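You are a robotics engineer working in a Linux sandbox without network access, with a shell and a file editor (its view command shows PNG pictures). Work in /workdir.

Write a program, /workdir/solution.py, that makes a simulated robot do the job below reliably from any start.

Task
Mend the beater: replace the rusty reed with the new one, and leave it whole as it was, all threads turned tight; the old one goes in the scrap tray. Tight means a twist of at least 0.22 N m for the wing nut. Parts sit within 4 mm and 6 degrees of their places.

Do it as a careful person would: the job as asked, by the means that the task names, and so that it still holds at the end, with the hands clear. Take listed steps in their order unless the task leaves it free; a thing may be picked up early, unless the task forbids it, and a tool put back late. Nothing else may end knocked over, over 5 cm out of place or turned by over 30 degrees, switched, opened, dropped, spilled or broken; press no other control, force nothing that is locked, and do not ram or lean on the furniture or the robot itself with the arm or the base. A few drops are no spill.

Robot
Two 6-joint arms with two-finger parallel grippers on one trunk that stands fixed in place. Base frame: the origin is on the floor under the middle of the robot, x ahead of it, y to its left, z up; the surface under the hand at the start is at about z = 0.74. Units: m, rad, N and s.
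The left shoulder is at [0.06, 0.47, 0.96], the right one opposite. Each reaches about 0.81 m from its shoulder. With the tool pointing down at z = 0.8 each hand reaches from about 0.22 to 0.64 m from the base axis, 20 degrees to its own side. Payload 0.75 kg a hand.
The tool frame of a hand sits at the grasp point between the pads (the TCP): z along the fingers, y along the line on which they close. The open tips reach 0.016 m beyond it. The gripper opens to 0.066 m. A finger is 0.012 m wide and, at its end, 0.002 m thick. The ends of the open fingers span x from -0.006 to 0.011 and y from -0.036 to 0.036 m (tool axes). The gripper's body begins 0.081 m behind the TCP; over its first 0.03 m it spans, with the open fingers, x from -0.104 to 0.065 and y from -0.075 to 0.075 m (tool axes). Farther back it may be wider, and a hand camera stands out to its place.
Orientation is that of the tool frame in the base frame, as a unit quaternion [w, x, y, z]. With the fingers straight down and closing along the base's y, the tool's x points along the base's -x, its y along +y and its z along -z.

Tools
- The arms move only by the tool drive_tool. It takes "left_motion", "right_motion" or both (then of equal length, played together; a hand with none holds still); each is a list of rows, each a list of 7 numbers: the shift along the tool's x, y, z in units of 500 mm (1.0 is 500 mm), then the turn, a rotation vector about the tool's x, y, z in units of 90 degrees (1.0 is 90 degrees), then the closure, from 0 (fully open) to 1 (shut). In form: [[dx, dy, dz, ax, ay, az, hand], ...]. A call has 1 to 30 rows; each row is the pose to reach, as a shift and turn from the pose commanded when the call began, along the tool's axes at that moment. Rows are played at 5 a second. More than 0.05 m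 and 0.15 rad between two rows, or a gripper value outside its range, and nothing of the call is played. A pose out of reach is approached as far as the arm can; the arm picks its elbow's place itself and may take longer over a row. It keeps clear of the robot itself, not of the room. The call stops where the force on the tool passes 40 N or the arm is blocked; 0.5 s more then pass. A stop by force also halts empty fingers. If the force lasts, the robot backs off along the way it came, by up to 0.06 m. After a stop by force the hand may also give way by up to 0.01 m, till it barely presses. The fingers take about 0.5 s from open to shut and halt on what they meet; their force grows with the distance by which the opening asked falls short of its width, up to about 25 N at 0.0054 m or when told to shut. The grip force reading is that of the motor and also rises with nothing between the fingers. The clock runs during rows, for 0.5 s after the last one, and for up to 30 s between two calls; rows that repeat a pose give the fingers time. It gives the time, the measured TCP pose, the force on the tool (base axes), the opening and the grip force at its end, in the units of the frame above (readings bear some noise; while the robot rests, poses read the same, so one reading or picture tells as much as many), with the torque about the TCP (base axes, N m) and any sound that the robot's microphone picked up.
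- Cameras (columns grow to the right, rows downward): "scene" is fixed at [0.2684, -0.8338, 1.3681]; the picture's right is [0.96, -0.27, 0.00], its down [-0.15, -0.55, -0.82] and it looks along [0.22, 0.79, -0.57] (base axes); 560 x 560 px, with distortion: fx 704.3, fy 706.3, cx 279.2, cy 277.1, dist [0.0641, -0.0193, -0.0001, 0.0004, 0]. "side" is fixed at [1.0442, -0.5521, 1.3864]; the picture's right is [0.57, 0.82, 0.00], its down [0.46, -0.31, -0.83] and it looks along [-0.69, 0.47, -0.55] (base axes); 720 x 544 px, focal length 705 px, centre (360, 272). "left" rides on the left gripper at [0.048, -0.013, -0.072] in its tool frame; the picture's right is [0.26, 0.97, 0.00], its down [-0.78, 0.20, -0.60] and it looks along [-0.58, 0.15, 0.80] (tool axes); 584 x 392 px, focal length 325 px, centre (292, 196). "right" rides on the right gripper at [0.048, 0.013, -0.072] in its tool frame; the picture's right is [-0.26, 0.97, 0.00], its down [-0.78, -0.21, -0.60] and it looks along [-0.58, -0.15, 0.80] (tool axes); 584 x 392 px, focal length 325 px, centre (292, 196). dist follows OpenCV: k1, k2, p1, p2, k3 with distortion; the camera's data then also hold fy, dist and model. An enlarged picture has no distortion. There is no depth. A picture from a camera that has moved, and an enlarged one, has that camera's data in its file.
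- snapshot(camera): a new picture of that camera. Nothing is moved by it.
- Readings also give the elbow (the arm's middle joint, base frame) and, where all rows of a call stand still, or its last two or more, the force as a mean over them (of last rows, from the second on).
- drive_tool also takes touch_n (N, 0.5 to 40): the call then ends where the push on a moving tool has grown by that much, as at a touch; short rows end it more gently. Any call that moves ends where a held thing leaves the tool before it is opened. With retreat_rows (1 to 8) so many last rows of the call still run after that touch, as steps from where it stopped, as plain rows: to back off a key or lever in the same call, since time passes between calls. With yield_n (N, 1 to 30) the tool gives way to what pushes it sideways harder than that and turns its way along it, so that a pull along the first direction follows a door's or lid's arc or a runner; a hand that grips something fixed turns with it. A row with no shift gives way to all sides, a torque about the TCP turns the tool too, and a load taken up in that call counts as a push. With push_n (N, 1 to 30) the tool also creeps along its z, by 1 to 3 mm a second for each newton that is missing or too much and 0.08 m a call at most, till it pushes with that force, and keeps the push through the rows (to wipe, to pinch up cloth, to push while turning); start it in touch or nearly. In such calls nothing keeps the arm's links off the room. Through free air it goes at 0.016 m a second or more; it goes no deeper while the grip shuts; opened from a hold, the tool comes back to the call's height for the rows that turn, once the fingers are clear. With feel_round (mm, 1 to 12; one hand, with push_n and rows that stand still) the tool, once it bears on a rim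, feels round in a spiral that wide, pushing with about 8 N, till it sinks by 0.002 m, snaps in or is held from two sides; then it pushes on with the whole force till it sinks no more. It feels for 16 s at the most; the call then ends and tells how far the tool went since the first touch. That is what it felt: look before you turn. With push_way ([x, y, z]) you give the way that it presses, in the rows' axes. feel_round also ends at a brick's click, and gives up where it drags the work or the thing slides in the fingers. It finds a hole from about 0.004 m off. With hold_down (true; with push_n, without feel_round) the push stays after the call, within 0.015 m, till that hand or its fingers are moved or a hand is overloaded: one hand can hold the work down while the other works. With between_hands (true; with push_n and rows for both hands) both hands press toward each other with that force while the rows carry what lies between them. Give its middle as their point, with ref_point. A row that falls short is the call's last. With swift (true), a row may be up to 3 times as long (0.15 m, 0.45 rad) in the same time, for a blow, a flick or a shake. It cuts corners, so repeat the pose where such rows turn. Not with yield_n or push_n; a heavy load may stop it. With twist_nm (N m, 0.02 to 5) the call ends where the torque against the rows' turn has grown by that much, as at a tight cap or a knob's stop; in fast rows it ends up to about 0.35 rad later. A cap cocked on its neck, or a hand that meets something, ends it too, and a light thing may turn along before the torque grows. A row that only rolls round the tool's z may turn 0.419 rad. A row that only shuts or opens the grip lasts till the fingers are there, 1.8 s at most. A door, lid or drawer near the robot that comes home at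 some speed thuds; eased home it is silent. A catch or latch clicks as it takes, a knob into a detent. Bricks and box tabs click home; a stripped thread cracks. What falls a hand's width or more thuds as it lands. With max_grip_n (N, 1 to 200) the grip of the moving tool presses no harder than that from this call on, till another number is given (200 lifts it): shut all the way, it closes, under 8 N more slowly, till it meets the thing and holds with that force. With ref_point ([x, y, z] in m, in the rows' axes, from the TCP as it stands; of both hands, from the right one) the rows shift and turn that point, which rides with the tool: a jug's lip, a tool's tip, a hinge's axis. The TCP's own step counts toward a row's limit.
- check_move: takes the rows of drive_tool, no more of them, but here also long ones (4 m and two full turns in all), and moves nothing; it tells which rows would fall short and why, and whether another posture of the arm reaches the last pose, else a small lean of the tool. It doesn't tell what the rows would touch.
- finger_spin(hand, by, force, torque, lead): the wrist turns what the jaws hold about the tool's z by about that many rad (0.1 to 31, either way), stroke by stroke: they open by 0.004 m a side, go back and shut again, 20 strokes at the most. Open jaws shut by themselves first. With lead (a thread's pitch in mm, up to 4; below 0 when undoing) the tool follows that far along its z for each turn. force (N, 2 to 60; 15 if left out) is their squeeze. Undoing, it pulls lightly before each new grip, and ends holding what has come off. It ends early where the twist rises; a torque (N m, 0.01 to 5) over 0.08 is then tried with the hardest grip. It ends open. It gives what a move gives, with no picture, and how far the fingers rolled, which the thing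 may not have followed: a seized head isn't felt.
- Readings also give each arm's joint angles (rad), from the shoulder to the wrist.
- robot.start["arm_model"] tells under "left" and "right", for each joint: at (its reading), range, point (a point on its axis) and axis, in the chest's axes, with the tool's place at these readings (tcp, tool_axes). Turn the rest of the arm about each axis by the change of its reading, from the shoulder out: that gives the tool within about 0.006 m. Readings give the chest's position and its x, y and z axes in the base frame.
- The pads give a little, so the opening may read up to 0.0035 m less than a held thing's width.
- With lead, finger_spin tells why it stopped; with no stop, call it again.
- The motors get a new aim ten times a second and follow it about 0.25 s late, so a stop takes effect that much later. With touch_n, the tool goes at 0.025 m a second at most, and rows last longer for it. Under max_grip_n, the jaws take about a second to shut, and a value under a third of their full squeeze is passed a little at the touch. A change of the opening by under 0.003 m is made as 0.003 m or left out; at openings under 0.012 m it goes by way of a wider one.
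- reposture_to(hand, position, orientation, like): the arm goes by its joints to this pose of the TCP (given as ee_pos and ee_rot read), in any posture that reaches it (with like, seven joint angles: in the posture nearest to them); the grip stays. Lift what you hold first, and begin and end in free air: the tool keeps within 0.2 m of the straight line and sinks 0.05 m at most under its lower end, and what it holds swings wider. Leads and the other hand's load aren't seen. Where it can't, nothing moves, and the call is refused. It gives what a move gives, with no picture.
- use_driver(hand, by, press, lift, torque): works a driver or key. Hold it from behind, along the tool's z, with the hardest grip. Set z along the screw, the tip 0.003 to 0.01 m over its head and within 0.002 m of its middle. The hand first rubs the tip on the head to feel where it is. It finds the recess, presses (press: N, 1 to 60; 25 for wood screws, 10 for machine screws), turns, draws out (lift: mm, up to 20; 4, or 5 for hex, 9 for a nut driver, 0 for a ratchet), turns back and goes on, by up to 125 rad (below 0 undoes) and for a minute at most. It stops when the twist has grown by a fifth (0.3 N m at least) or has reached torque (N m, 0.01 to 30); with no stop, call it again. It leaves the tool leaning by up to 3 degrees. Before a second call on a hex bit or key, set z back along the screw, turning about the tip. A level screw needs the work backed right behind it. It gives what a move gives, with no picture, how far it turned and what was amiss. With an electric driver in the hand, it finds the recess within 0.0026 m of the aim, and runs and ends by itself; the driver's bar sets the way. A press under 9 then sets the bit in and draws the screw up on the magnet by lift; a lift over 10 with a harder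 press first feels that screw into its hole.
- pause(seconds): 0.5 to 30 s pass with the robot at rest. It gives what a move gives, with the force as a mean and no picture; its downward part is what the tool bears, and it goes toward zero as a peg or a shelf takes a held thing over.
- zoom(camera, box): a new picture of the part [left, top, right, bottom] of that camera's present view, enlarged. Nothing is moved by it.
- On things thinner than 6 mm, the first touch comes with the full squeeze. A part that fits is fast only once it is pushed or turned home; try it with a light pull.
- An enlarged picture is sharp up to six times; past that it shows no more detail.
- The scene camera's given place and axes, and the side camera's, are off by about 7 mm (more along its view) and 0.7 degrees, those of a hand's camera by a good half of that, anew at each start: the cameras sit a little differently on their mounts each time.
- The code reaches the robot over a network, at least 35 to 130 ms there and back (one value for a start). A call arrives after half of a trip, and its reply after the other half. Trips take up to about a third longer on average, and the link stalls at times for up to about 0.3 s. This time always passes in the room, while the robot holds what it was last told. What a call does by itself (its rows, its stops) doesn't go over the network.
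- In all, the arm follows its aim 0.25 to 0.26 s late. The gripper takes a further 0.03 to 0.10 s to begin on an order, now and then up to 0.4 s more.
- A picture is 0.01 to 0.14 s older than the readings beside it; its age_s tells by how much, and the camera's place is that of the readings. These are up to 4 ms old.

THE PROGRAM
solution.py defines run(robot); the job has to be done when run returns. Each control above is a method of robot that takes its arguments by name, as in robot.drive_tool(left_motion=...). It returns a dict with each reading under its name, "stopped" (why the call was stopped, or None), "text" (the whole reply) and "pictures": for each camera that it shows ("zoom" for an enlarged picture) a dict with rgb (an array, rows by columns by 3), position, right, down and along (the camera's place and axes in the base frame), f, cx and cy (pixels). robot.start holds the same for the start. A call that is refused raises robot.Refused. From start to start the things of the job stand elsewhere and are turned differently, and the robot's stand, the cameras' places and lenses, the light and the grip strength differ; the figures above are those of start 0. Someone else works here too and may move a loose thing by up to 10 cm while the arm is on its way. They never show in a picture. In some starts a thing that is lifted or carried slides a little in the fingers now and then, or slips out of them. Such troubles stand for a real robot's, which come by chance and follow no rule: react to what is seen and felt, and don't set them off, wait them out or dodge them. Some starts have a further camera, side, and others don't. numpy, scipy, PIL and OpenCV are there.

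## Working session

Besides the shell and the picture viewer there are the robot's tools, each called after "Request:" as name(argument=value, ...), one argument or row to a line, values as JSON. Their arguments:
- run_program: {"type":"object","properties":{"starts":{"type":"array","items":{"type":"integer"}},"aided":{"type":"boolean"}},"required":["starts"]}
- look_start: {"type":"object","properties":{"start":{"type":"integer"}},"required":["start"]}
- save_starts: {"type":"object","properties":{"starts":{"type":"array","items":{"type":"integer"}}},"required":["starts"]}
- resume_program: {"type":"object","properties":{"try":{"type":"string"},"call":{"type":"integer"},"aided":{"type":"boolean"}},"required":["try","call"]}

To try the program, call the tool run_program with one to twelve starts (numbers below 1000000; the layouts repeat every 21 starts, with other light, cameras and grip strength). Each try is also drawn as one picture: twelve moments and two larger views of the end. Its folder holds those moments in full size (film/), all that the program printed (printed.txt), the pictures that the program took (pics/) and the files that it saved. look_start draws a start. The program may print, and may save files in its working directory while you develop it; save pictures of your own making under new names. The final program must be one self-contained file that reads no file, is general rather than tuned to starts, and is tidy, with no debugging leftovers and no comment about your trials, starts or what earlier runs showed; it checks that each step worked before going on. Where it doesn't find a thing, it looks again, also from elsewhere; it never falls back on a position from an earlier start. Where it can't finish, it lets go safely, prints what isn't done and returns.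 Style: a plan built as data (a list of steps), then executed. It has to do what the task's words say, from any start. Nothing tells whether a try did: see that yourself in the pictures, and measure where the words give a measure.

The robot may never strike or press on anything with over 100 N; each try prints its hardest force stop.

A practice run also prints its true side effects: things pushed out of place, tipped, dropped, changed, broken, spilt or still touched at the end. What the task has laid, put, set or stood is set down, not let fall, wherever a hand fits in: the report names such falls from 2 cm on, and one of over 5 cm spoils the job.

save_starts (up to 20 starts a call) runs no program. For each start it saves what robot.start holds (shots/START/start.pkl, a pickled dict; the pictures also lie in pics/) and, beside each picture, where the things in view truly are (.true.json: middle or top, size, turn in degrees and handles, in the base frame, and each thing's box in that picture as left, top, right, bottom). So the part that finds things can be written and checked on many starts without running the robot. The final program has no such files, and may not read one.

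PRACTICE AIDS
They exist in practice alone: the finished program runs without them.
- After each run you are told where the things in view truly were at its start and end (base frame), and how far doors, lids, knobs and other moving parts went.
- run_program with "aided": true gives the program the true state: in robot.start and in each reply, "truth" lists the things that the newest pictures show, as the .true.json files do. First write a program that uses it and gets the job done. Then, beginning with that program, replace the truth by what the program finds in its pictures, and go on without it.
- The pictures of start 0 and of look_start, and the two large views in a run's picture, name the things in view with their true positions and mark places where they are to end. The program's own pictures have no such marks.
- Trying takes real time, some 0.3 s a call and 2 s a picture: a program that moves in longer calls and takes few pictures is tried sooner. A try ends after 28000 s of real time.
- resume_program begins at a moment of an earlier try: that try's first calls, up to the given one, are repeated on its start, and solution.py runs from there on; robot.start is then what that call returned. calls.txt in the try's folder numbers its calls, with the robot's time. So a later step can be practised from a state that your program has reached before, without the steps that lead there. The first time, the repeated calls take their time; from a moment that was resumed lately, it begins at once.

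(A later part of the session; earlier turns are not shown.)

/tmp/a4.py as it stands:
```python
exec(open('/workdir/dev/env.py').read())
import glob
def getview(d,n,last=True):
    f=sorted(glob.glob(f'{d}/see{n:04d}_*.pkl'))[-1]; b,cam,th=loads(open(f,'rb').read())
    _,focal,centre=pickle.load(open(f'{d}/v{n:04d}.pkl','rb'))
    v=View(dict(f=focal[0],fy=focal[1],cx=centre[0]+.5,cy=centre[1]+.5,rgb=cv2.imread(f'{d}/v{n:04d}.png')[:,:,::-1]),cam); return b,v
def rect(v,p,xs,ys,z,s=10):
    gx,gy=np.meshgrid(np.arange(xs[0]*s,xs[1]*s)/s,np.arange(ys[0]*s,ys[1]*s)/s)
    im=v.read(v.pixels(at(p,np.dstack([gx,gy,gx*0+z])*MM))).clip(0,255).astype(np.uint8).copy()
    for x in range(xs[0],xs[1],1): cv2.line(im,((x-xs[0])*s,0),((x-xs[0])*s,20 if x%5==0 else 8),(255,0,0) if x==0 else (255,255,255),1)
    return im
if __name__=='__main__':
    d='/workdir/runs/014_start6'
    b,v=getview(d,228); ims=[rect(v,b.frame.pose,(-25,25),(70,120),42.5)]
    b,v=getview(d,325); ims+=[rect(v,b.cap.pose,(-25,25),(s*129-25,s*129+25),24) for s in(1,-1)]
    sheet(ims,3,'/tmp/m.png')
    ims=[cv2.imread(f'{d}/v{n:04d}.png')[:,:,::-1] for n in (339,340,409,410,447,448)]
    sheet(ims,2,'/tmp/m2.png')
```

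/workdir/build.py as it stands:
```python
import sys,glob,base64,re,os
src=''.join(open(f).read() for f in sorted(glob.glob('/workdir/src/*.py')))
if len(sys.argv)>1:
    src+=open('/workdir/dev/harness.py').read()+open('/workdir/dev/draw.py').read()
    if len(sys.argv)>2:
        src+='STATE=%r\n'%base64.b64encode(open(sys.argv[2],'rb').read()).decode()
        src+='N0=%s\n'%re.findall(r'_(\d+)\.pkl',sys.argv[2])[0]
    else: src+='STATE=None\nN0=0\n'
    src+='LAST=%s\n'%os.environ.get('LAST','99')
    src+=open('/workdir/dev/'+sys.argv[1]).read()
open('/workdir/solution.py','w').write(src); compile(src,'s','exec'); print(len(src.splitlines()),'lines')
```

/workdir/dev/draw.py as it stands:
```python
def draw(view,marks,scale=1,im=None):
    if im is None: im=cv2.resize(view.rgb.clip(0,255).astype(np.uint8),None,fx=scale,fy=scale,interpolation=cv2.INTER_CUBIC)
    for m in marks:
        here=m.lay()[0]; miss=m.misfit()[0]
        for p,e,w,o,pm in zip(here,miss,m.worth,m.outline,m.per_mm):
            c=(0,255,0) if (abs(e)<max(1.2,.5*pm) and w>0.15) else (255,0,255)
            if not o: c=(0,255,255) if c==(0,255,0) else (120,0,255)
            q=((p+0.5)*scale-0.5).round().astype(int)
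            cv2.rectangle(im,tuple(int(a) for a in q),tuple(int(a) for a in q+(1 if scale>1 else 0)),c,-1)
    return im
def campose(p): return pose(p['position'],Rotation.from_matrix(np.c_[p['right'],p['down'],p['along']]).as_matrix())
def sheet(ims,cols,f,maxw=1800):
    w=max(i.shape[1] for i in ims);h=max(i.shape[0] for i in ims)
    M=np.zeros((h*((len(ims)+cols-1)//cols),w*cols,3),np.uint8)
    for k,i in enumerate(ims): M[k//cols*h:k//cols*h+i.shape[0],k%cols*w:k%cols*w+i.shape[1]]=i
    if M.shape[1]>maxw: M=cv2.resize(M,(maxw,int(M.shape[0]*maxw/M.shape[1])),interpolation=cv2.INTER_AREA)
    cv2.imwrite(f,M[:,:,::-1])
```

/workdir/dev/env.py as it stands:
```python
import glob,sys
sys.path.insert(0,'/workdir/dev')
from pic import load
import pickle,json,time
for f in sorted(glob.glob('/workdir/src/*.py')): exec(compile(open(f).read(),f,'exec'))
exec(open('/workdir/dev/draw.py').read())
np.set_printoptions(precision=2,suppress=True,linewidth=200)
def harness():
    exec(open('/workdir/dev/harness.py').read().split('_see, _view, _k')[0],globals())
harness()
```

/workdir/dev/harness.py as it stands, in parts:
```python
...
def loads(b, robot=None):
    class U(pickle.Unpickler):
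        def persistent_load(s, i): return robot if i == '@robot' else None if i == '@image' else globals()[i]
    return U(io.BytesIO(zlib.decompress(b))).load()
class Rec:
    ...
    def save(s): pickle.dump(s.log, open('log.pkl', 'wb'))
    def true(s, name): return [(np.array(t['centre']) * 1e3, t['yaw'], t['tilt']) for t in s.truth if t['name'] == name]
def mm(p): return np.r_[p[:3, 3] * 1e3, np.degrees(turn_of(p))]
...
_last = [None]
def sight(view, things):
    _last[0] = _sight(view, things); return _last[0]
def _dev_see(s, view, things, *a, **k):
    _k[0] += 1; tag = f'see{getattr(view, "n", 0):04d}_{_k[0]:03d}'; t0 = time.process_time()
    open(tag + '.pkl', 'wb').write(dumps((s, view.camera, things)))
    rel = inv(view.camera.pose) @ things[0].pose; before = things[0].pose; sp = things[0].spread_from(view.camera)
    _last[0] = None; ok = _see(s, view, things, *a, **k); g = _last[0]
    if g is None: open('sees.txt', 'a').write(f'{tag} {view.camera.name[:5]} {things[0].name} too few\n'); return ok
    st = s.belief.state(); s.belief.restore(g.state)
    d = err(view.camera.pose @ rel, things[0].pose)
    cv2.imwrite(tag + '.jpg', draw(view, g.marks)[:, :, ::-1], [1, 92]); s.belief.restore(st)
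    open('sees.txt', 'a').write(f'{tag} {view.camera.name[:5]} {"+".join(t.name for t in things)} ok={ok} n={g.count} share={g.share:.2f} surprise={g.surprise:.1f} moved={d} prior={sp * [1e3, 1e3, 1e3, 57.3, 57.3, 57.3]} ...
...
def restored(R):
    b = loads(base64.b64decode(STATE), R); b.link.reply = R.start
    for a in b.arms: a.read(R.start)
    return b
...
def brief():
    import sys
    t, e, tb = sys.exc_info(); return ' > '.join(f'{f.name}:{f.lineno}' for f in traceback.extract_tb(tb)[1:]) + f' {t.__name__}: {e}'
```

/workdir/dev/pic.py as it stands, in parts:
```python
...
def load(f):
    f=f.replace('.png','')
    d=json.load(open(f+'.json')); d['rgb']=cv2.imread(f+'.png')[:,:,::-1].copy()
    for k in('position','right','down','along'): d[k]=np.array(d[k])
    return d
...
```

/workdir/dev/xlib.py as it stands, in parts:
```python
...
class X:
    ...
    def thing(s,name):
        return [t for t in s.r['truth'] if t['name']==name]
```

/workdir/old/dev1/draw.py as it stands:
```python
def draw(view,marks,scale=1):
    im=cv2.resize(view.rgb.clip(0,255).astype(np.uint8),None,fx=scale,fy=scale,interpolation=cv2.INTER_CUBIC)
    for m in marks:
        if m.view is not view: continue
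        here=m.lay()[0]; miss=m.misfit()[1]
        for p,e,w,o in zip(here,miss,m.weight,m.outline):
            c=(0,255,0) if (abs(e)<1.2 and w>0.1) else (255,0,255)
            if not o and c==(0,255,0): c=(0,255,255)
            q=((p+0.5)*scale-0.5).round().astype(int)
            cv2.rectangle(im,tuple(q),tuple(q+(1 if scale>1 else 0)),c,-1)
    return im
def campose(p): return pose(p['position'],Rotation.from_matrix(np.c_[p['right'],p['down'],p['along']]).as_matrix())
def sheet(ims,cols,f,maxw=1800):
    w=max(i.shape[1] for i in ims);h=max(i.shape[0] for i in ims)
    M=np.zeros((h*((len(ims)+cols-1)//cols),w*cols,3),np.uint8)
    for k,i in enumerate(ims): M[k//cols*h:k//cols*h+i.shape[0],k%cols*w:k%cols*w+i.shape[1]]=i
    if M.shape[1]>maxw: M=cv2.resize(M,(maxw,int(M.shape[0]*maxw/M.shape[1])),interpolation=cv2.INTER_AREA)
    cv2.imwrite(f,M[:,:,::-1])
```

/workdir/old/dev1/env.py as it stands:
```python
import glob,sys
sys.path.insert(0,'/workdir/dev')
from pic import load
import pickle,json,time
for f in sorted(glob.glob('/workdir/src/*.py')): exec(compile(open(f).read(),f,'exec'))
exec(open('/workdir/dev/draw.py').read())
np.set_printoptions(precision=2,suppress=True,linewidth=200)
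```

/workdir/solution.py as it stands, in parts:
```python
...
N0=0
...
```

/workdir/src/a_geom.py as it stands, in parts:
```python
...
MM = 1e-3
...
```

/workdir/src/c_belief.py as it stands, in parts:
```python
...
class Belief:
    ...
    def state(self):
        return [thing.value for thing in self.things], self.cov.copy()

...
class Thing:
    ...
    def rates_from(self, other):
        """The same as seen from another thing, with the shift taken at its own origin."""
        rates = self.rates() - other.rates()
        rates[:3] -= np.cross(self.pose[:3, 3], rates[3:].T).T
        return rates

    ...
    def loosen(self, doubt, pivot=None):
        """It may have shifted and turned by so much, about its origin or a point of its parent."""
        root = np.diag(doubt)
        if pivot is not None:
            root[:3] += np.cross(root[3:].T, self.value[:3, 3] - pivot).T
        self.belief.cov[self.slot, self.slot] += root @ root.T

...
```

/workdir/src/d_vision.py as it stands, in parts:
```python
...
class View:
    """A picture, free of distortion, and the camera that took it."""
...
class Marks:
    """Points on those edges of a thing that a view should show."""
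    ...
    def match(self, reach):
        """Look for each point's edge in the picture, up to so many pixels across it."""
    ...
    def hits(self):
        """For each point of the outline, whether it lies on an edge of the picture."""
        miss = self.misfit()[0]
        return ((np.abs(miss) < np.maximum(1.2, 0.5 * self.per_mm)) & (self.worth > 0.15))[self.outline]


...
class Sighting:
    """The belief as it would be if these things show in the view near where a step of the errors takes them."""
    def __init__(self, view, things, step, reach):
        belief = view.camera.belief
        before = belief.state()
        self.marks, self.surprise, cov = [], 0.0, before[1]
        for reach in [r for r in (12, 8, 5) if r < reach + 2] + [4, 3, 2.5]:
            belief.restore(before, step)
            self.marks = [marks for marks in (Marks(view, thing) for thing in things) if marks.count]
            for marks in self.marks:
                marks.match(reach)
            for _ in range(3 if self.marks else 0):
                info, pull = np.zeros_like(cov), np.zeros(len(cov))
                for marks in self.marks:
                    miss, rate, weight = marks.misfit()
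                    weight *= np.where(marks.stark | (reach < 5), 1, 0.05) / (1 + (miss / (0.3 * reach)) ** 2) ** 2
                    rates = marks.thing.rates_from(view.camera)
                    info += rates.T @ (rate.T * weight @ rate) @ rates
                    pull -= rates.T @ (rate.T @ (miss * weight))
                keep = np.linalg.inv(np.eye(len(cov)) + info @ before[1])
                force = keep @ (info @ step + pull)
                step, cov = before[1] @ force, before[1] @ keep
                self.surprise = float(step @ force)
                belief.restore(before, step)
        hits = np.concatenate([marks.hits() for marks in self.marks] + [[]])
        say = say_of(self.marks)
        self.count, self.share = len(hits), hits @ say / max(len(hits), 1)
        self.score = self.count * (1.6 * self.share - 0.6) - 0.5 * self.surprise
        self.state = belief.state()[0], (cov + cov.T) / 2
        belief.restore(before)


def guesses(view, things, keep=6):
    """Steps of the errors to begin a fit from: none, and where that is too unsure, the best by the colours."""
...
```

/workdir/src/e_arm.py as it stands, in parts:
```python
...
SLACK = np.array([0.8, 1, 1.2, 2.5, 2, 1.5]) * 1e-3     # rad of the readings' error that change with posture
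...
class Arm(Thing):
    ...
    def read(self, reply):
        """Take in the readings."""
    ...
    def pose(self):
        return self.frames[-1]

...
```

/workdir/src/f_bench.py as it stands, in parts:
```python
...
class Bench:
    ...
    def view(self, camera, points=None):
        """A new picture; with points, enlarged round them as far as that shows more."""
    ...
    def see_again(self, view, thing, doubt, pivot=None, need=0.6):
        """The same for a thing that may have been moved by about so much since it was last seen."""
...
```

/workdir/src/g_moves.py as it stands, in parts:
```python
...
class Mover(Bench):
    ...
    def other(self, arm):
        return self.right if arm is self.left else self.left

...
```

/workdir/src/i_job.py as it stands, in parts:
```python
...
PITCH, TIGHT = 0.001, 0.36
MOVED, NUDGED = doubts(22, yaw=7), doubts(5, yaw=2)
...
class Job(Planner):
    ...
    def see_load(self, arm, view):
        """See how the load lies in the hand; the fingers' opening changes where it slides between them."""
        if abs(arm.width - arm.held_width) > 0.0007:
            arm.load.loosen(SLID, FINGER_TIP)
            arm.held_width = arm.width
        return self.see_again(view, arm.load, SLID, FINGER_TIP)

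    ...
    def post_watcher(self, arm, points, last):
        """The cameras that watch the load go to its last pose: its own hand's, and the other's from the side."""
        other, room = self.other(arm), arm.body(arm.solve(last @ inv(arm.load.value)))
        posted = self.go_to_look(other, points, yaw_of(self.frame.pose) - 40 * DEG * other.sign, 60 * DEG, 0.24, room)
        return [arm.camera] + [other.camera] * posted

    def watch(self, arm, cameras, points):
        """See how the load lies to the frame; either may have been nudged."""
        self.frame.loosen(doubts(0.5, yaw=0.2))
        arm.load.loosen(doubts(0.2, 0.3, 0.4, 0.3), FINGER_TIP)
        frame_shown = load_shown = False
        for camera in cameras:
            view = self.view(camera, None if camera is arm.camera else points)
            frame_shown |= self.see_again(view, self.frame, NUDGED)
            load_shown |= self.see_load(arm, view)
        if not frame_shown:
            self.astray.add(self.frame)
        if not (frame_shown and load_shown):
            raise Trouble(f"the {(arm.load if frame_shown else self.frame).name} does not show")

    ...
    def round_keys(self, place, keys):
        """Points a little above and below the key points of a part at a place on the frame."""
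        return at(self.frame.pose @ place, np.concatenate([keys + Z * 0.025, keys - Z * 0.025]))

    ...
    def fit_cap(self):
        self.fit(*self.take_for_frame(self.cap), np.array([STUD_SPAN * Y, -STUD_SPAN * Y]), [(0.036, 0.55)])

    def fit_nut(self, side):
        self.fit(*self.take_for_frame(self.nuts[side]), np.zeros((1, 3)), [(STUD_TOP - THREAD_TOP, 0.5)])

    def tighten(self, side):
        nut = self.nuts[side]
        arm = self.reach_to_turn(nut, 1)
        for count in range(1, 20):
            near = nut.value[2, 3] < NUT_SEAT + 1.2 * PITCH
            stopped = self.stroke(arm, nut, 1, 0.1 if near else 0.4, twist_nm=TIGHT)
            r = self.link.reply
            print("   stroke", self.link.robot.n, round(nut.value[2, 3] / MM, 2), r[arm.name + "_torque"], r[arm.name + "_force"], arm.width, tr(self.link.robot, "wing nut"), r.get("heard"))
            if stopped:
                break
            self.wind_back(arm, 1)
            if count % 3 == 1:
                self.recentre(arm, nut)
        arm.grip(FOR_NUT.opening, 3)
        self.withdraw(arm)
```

View /tmp/m.png

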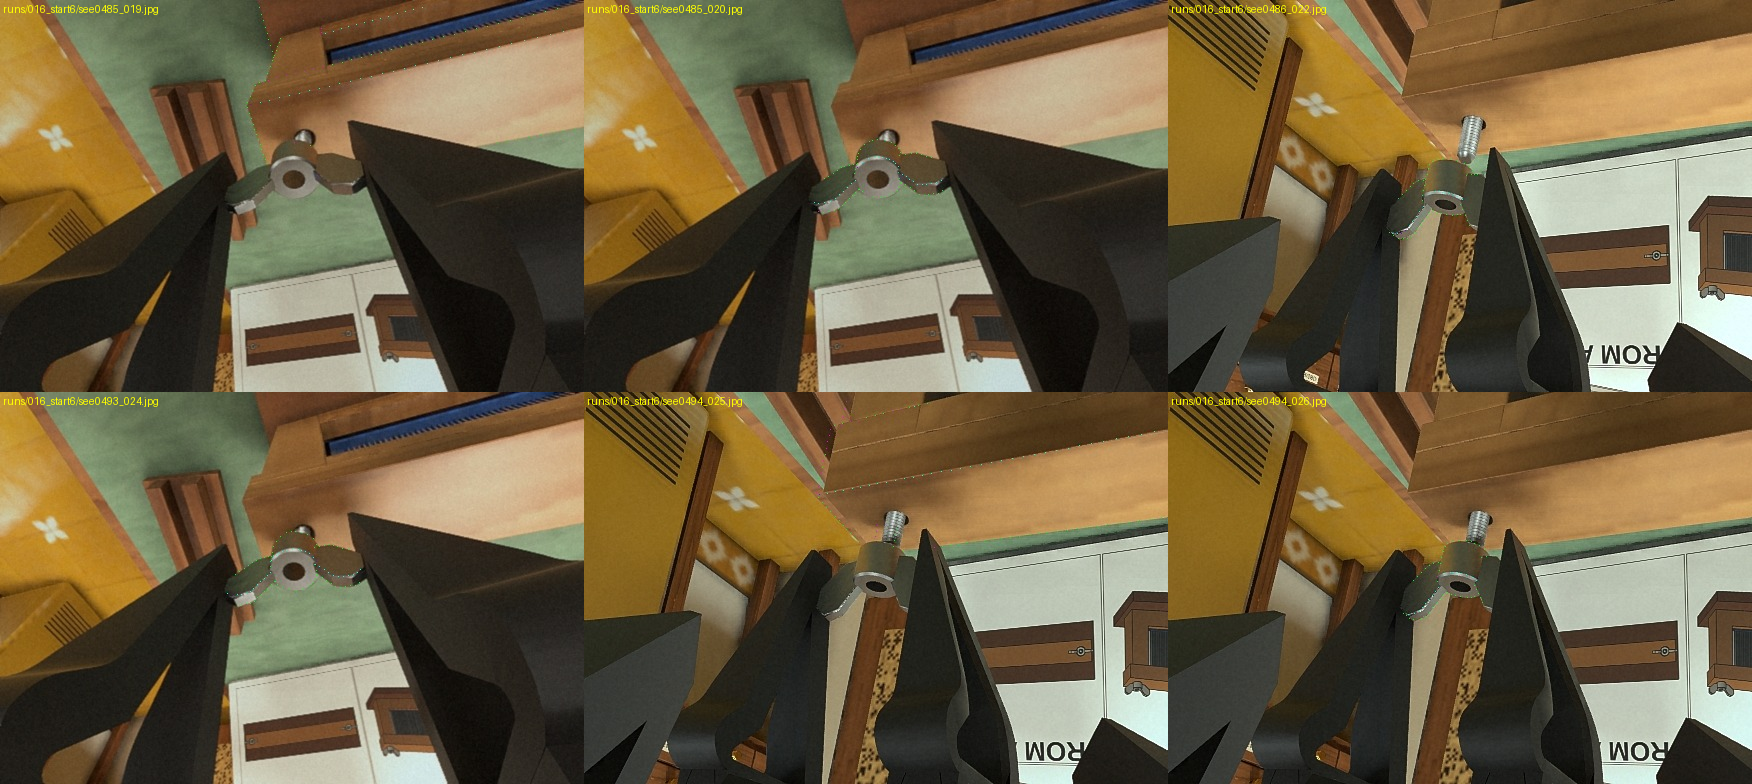

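```bash
cd /workdir && cat > /tmp/a6.py <<'E'
exec(open('/tmp/a4.py').read().split("if __name__")[0])
d='/workdir/runs/016_start6'; ims=[]
for n in (486,485):
    b,v=getview(d,n); print(mm(b.cap.value),mm(b.frame.pose))
    ms=[Marks(v,t) for t in (b.frame,b.cap,b.nuts['right'])]
    for m in ms: m.match(4); print(m.thing.name,m.count,m.outline.sum(),m.hits().mean())
    im=draw(v,ms,3); ims.append(im[0:750,450:1350])
sheet(ims,2,'/tmp/m.png')
E
python /tmp/a6.py
```

```text
[ -0.5    1.07 110.64   0.2    0.28  -0.16] [409.85  42.62 737.63   0.     0.    -1.95]
beater 20 15 0.4666666666666667
cap 99 64 0.78125
right nut 69 51 0.9411764705882353
[ -0.51   1.05 110.65   0.19   0.29  -0.16] [410.17  43.8  737.65   0.     0.    -1.72]
beater 35 22 0.8181818181818182
cap 83 54 0.8518518518518519
right nut 97 67 0.373134328358209
```

View /tmp/m.png

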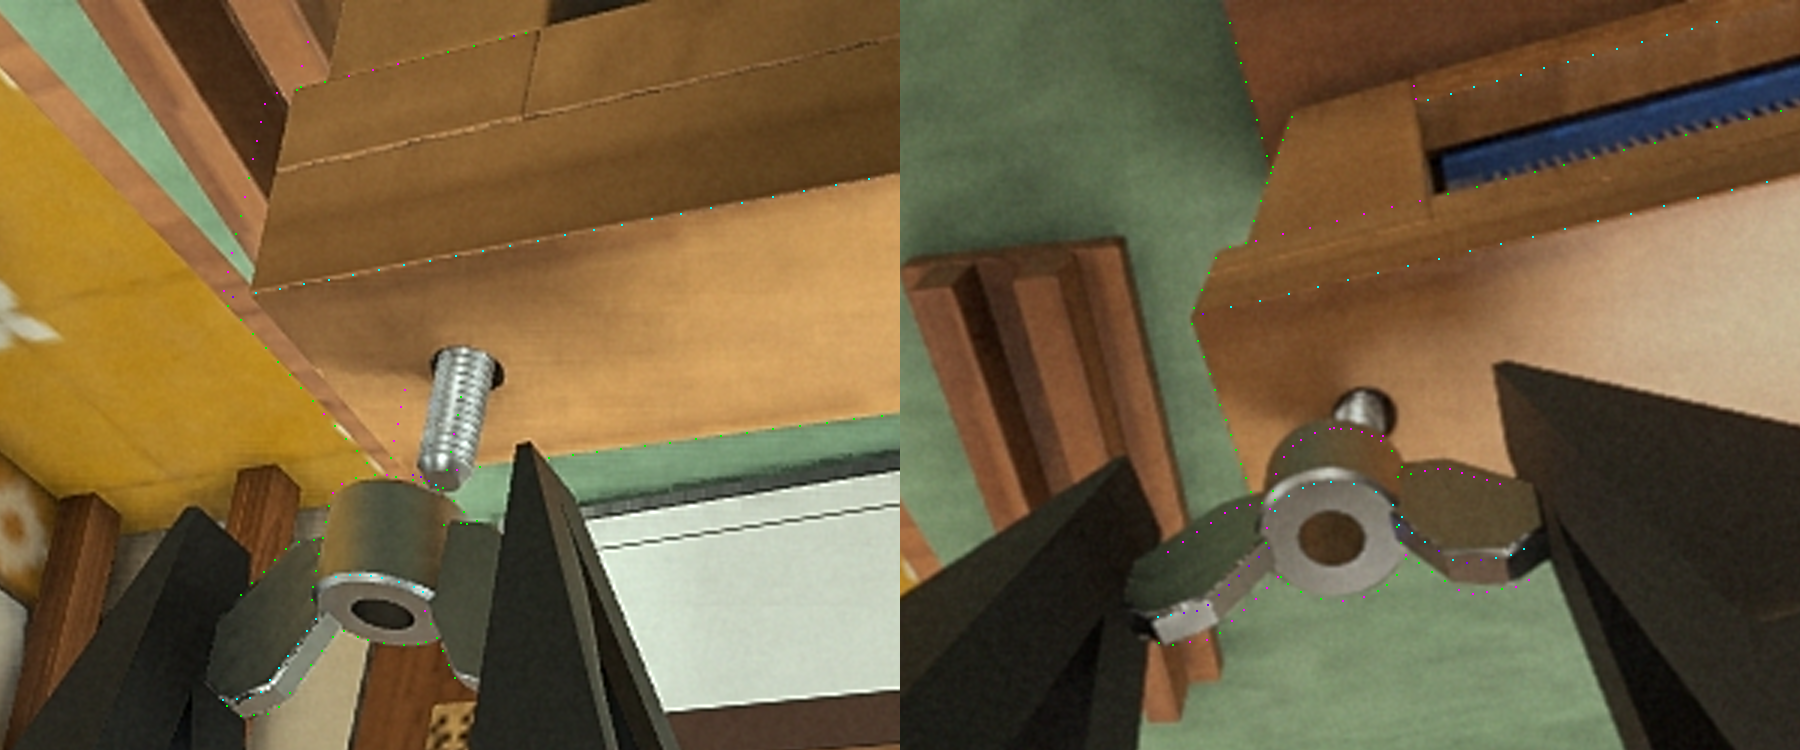

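```bash
cd /workdir && python - <<'E'
p='src/d_vision.py'; s=open(p).read()
s=s.replace("        self.state = belief.state()[0], (cov + cov.T) / 2\n","        self.step, self.state = step, (belief.state()[0], (cov + cov.T) / 2)\n")
a=s.index('def sight(view, things):')
s=s[:a]+'''def sight(view, things):
    """The best sighting of things that belong together; a poor one is tried again, shifted along their length."""
    best = max((Sighting(view, things, step, reach) for step, reach in guesses(view, things)), key=lambda s: s.score)
    cov, rates = view.camera.belief.cov, things[0].pose[:3, 1] @ things[0].rates_from(view.camera)[:3]
    spread = np.sqrt(rates @ cov @ rates)
    if 0.5 < best.share < 0.9 and spread > 0.8 * MM:
        shifts = np.array([-3, -2, -1, 1, 2, 3]) * min(spread, 2.5 * MM)
        others = [Sighting(view, things, best.step + cov @ rates * shift / spread ** 2, 4) for shift in shifts]
        best = max([best] + others, key=lambda s: s.score)
    return best
'''
open(p,'w').write(s)
p='src/i_job.py'; s=open(p).read()
s=s.replace("""        return [arm.camera] + [other.camera] * posted""","""        other.loosen(np.r_[np.zeros(6), 3 * SLACK, np.zeros(6)])
        return [arm.camera] + [other.camera] * posted""")
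s=s.replace("""            frame_shown |= self.see_again(view, self.frame, NUDGED)
            load_shown |= self.see_load(arm, view)""","""            shown = self.see_again(view, self.frame, NUDGED, need=0.78)
            frame_shown |= shown
            load_shown |= (shown or camera is arm.camera) and self.see_load(arm, view)""")
s=s.replace("np.concatenate([keys + Z * 0.025, keys - Z * 0.025])","np.concatenate([keys + Z * 0.025, keys - Z * 0.05])")
s=s.replace("[(0.036, 0.55)]","[(0.036, 0.8)]").replace("THREAD_TOP, 0.5)]","THREAD_TOP, 0.7)]").replace("0.1 if near else 0.4","0.125 if near else 0.4")
open(p,'w').write(s)
E
cat >> dev/harness.py <<'E'
def tr(R,*names):
    return ' '.join(f'{n.split()[-1]}{p.round().astype(int).tolist()}{y:.0f}/{t}' for n in names for p,y,t in R.true(n))
E
sed -i '1,2d' dev/go.py
cat > /tmp/a7.py <<'E'
exec(open('/tmp/a4.py').read().split("if __name__")[0])
d='/workdir/runs/016_start6'
for n in (474,486,494):
    f=sorted(glob.glob(f'{d}/see{n:04d}_*.pkl'))[0]; b,cam,th=loads(open(f,'rb').read())
    _,focal,centre=pickle.load(open(f'{d}/v{n:04d}.pkl','rb'))
    v=View(dict(f=focal[0],fy=focal[1],cx=centre[0]+.5,cy=centre[1]+.5,rgb=cv2.imread(f'{d}/v{n:04d}.png')[:,:,::-1]),cam)
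    b.left.loosen(np.r_[np.zeros(6), 3 * SLACK, np.zeros(6)]); g=sight(v,th); print(n,g.share,g.surprise,g.count)
E
python /tmp/a7.py
cat > dev/e7.py <<'E'
def run(robot):
    global TIGHT
    R=Rec(robot,N0); job=restored(R); TIGHT=0.12
    try:
        job.fit_nut('right'); job.withdraw=lambda arm:None; job.tighten('right')
        arm=job.right; nut=job.nuts['right']; j0=arm.joints[5]; tot=0
        def go(rolls,op,**o):
            nonlocal tot
            r=R.drive_tool(right_motion=[[0,0,0,0,0,a/(np.pi/2),1-op/.066] for a in rolls],**o); tot+=rolls[-1]
            print(R.n,'cmd',round(tot,2),'j',round(r['right_joint angles'][6]-j0,3),'T',r['right_torque'][2],'F',r['right_force'][:2],'w',r['right_width'],r['right_gripper_force'],tr(R,'wing nut','loom beater').split('nut')[-1],r.get('heard'))
            return r
        print(arm.joints,arm.aim); go([0]*3,.028)
        for i in range(14):
            r=go([.02,.04,.04],.028)
            if r['stopped'] or r.get('heard'): break
        if r['stopped']:
            go([0]*3,.053); go([-.3,-.6,-.9,-1.2,-1.4],.053); go([0]*3,.026)
            for i in range(20):
                r=go([.03,.06,.06],.026)
                if r.get('heard'): break
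    except Exception: print(brief())
    R.save()
E
python build.py e7.py runs/014_start6/state10_456.pkl
```

```text
474 0.7159090909090909 0.9014879970035704 88
486 0.7792207792207793 0.43360144357962005 77
494 0.9565217391304348 0.7585239295854538 69
1837 lines
```

Request:
resume_program(
  try="014_start6",
  call=456,
  aided=true,
)

```text
start 6: the program ran to its end; ended at 860 s after 38 calls; force stops 0; side effects: none; picture: runs/018_start6/film.png
truly, at the start (base frame, m): new reed middle [0.47, -0.188, 0.795], turned -10.0 degrees; reed cap middle [0.41, 0.045, 0.863], turned -90.0 degrees; wing nut middle [0.41, 0.174, 0.885], turned -90.0 degrees; wing nut middle [0.41, -0.084, 0.885], turned -90.0 degrees; rusty reed middle [0.41, 0.045, 0.815], turned -90.0 degrees; scrap top [0.425, 0.321, 0.744], turned -101.0 degrees; loom beater middle [0.41, 0.045, 0.813], turned -90.0 degrees; reed block middle [0.47, -0.188, 0.754], turned -100.0 degrees; scrap tray middle [0.425, 0.321, 0.752], turned -101.0 degrees; beater leaflet middle [0.72, -0.021, 0.873], turned -87.0 degrees; wick pin middle [0.491, 0.491, 0.811], turned -90.0 degrees
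truly, at the end (base frame, m): new reed middle [0.408, 0.045, 0.815], turned 89.0 degrees; reed cap middle [0.408, 0.045, 0.863], turned -92.0 degrees; wing nut middle [0.349, 0.233, 0.75], turned 179.0 degrees; wing nut middle [0.405, -0.085, 0.891], turned -91.0 degrees; rusty reed middle [0.432, 0.333, 0.75], turned -11.0 degrees; scrap top [0.425, 0.321, 0.744], turned -101.0 degrees; loom beater middle [0.408, 0.044, 0.813], turned -91.0 degrees; reed block middle [0.47, -0.186, 0.754], turned -100.0 degrees; wick pin middle [0.491, 0.491, 0.811], turned -90.0 degrees; beater leaflet middle [0.72, -0.021, 0.873], turned -87.0 degrees; wick pin middle [0.491, 0.539, 0.811], turned -90.0 degrees; star knob middle [0.39, 0.48, 0.75], turned -90.0 degrees; scrap tray middle [0.425, 0.321, 0.752], turned -101.0 degrees; star knob middle [0.39, 0.55, 0.75], turned -90.0 degrees; wick bar middle [0.27, 0.585, 0.746], turned -90.0 degrees; pin block middle [0.49, 0.515, 0.762], turned -90.0 degrees
   aligned 483 [ 0.26  0.35 -1.36]
   down 486 [ 0.19 -0.09 -0.8 ]
   sits [[ 0.1  -0.   -0.65]]
tighten:1700 > reach_to_turn:1510 > reach_for:1406 > confirm:1383 > see_again:965 > _dev_see:1774 > dumps:1744 AttributeError: Can't get local object 'run.<locals>.<lambda>'
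```

```bash
cd /workdir; ls; wc -l src/*.py dev/*.py; cat build.py; cat dev/e7.py; cat dev/go.py; cat dev/harness.py
```

```text
build.py
dev
mont.py
old
pics
runs
shots
solution.py
src
start0
summ.py
    89 src/a_geom.py
   102 src/b_shapes.py
    99 src/c_belief.py
   277 src/d_vision.py
   278 src/e_arm.py
   156 src/f_bench.py
   133 src/g_moves.py
   182 src/h_plans.py
   396 src/i_job.py
    17 src/z_run.py
    27 dev/calib1.py
    32 dev/calib2.py
    16 dev/carry.py
    17 dev/draw.py
    29 dev/e1.py
    48 dev/e2.py
    43 dev/e3.py
    31 dev/e4.py
    18 dev/e5.py
    11 dev/e6.py
    22 dev/e7.py
    10 dev/env.py
    13 dev/go.py
    66 dev/harness.py
     9 dev/lg.py
    16 dev/mock.py
    14 dev/pic.py
    16 dev/rel.py
    12 dev/replay.py
    45 dev/shapefit.py
    40 dev/xlib.py
  2264 total
import sys,glob,base64,re,os
src=''.join(open(f).read() for f in sorted(glob.glob('/workdir/src/*.py')))
if len(sys.argv)>1:
    src+=open('/workdir/dev/harness.py').read()+open('/workdir/dev/draw.py').read()
    if len(sys.argv)>2:
        src+='STATE=%r\n'%base64.b64encode(open(sys.argv[2],'rb').read()).decode()
        src+='N0=%s\n'%re.findall(r'_(\d+)\.pkl',sys.argv[2])[0]
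    else: src+='STATE=None\nN0=0\n'
    src+='LAST=%s\n'%os.environ.get('LAST','99')
    src+=open('/workdir/dev/'+sys.argv[1]).read()
open('/workdir/solution.py','w').write(src); compile(src,'s','exec'); print(len(src.splitlines()),'lines')
def run(robot):
    global TIGHT
    R=Rec(robot,N0); job=restored(R); TIGHT=0.12
    try:
        job.fit_nut('right'); job.withdraw=lambda arm:None; job.tighten('right')
        arm=job.right; nut=job.nuts['right']; j0=arm.joints[5]; tot=0
        def go(rolls,op,**o):
            nonlocal tot
            r=R.drive_tool(right_motion=[[0,0,0,0,0,a/(np.pi/2),1-op/.066] for a in rolls],**o); tot+=rolls[-1]
            print(R.n,'cmd',round(tot,2),'j',round(r['right_joint angles'][6]-j0,3),'T',r['right_torque'][2],'F',r['right_force'][:2],'w',r['right_width'],r['right_gripper_force'],tr(R,'wing nut','loom beater').split('nut')[-1],r.get('heard'))
            return r
        print(arm.joints,arm.aim); go([0]*3,.028)
        for i in range(14):
            r=go([.02,.04,.04],.028)
            if r['stopped'] or r.get('heard'): break
        if r['stopped']:
            go([0]*3,.053); go([-.3,-.6,-.9,-1.2,-1.4],.053); go([0]*3,.026)
            for i in range(20):
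                r=go([.03,.06,.06],.026)
                if r.get('heard'): break
    except Exception: print(brief())
    R.save()
def run(robot):
    R=Rec(robot,N0); first=0
    if STATE: job=restored(R); first=job.step
    else: job=Job(R)
    try:
        for i,(words,step) in enumerate(PLAN):
            if i<first or i>=LAST: continue
            job.step=i; open(f'state{i}_{R.n}.pkl','wb').write(dumps(job))
            print(f'[{i}] {words} call {R.n} t {job.link.reply["clock"]:.0f}',flush=True)
            step(job)
        job.step=i+1; open(f'state{i+1}_{R.n}.pkl','wb').write(dumps(job)); print('end',R.n,job.link.reply['clock'])
    except Exception: print(brief()); open('stateX.pkl','wb').write(dumps(job))
    finally: R.save()


# ---- development only
import pickle, io, time, base64, zlib, traceback, os
np.set_printoptions(precision=2, suppress=True, linewidth=200)
class _P(pickle.Pickler):
    def persistent_id(s, o):
        if isinstance(o, type) and globals().get(o.__name__) is o and o.__name__ in ('Part','Belief','Thing','Arm','Link','Bench','Job','View','Marks','Sighting','Mat','Trouble','Handling','Mover','Planner','Solids'): return o.__name__
        if isinstance(o, Rec): return '@robot'
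        if isinstance(o, list):
            for n in ('FRAME','CAP','NUT','BLOCK','TRAY','PALM','FURNITURE','NEIGHBOURS'):
                if o is globals()[n]: return n
        if isinstance(o, np.ndarray) and o.ndim == 3 and o.size > 100000: return '@image'
def dumps(o):
    f = io.BytesIO(); _P(f).dump(o); return zlib.compress(f.getvalue())
def loads(b, robot=None):
    class U(pickle.Unpickler):
        def persistent_load(s, i): return robot if i == '@robot' else None if i == '@image' else globals()[i]
    return U(io.BytesIO(zlib.decompress(b))).load()
class Rec:
    def __init__(s, robot, n=0): s.robot, s.start, s.Refused, s.log, s.n, s.truth = robot, robot.start, robot.Refused, [], n, robot.start.get('truth', [])
    def __getattr__(s, name):
        def f(**k):
            t0 = time.time(); r = getattr(s.robot, name)(**k); s.n += 1; r['real'] = time.time() - t0
            s.truth = r.get('truth', s.truth)
            s.log.append((s.n, name, k, {a: b for a, b in r.items() if a != 'pictures'}))
            if s.n % 20 == 0: s.save()
            if r.get('stopped'): print('   STOP', s.n, name, r['stopped'][:110])
            return r
        return f
    def save(s): pickle.dump(s.log, open('log.pkl', 'wb'))
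    def true(s, name): return [(np.array(t['centre']) * 1e3, t['yaw'], t['tilt']) for t in s.truth if t['name'] == name]
def mm(p): return np.r_[p[:3, 3] * 1e3, np.degrees(turn_of(p))]
def err(a, b): return gap(a, b) * [1e3, 1e3, 1e3, 57.3, 57.3, 57.3]
_see, _view, _k = Bench.see, Bench.view, [0]
def _dev_view(s, camera, points=None):
    v = _view(s, camera, points); v.n = s.link.robot.n
    cv2.imwrite(f'v{v.n:04d}.png', v.rgb[:, :, ::-1].astype(np.uint8)); pickle.dump((camera.name, v.focal, v.centre), open(f'v{v.n:04d}.pkl', 'wb')); return v
_sight = sight
_last = [None]
def sight(view, things):
    _last[0] = _sight(view, things); return _last[0]
def _dev_see(s, view, things, *a, **k):
    _k[0] += 1; tag = f'see{getattr(view, "n", 0):04d}_{_k[0]:03d}'; t0 = time.process_time()
    open(tag + '.pkl', 'wb').write(dumps((s, view.camera, things)))
    rel = inv(view.camera.pose) @ things[0].pose; before = things[0].pose; sp = things[0].spread_from(view.camera)
    _last[0] = None; ok = _see(s, view, things, *a, **k); g = _last[0]
    if g is None: open('sees.txt', 'a').write(f'{tag} {view.camera.name[:5]} {things[0].name} too few\n'); return ok
    st = s.belief.state(); s.belief.restore(g.state)
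    d = err(view.camera.pose @ rel, things[0].pose)
    cv2.imwrite(tag + '.jpg', draw(view, g.marks)[:, :, ::-1], [1, 92]); s.belief.restore(st)
    open('sees.txt', 'a').write(f'{tag} {view.camera.name[:5]} {"+".join(t.name for t in things)} ok={ok} n={g.count} share={g.share:.2f} surprise={g.surprise:.1f} moved={d} prior={sp * [1e3, 1e3, 1e3, 57.3, 57.3, 57.3]} {time.process_time() - t0:.1f}s\n')
    return ok
Bench.see, Bench.view = _dev_see, _dev_view
def restored(R):
    b = loads(base64.b64decode(STATE), R); b.link.reply = R.start
    for a in b.arms: a.read(R.start)
    return b
def show(b,arm,tag,target=None,names=('wing nut','loom beater')):
    r=b.link.reply; R=b.link.robot
    print(tag,R.n,'t',r['clock'],'' if target is None else err(target,arm.pose),'w',arm.width,'F',r[arm.name+'_force'],'Tz',r[arm.name+'_torque'][2],*[f'{p.astype(int).tolist()}{y:.0f}/{t}' for n in names for p,y,t in R.true(n)])
def brief():
    import sys
    t, e, tb = sys.exc_info(); return ' > '.join(f'{f.name}:{f.lineno}' for f in traceback.extract_tb(tb)[1:]) + f' {t.__name__}: {e}'
def tr(R,*names):
    return ' '.join(f'{n.split()[-1]}{p.round().astype(int).tolist()}{y:.0f}/{t}' for n in names for p,y,t in R.true(n))
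```

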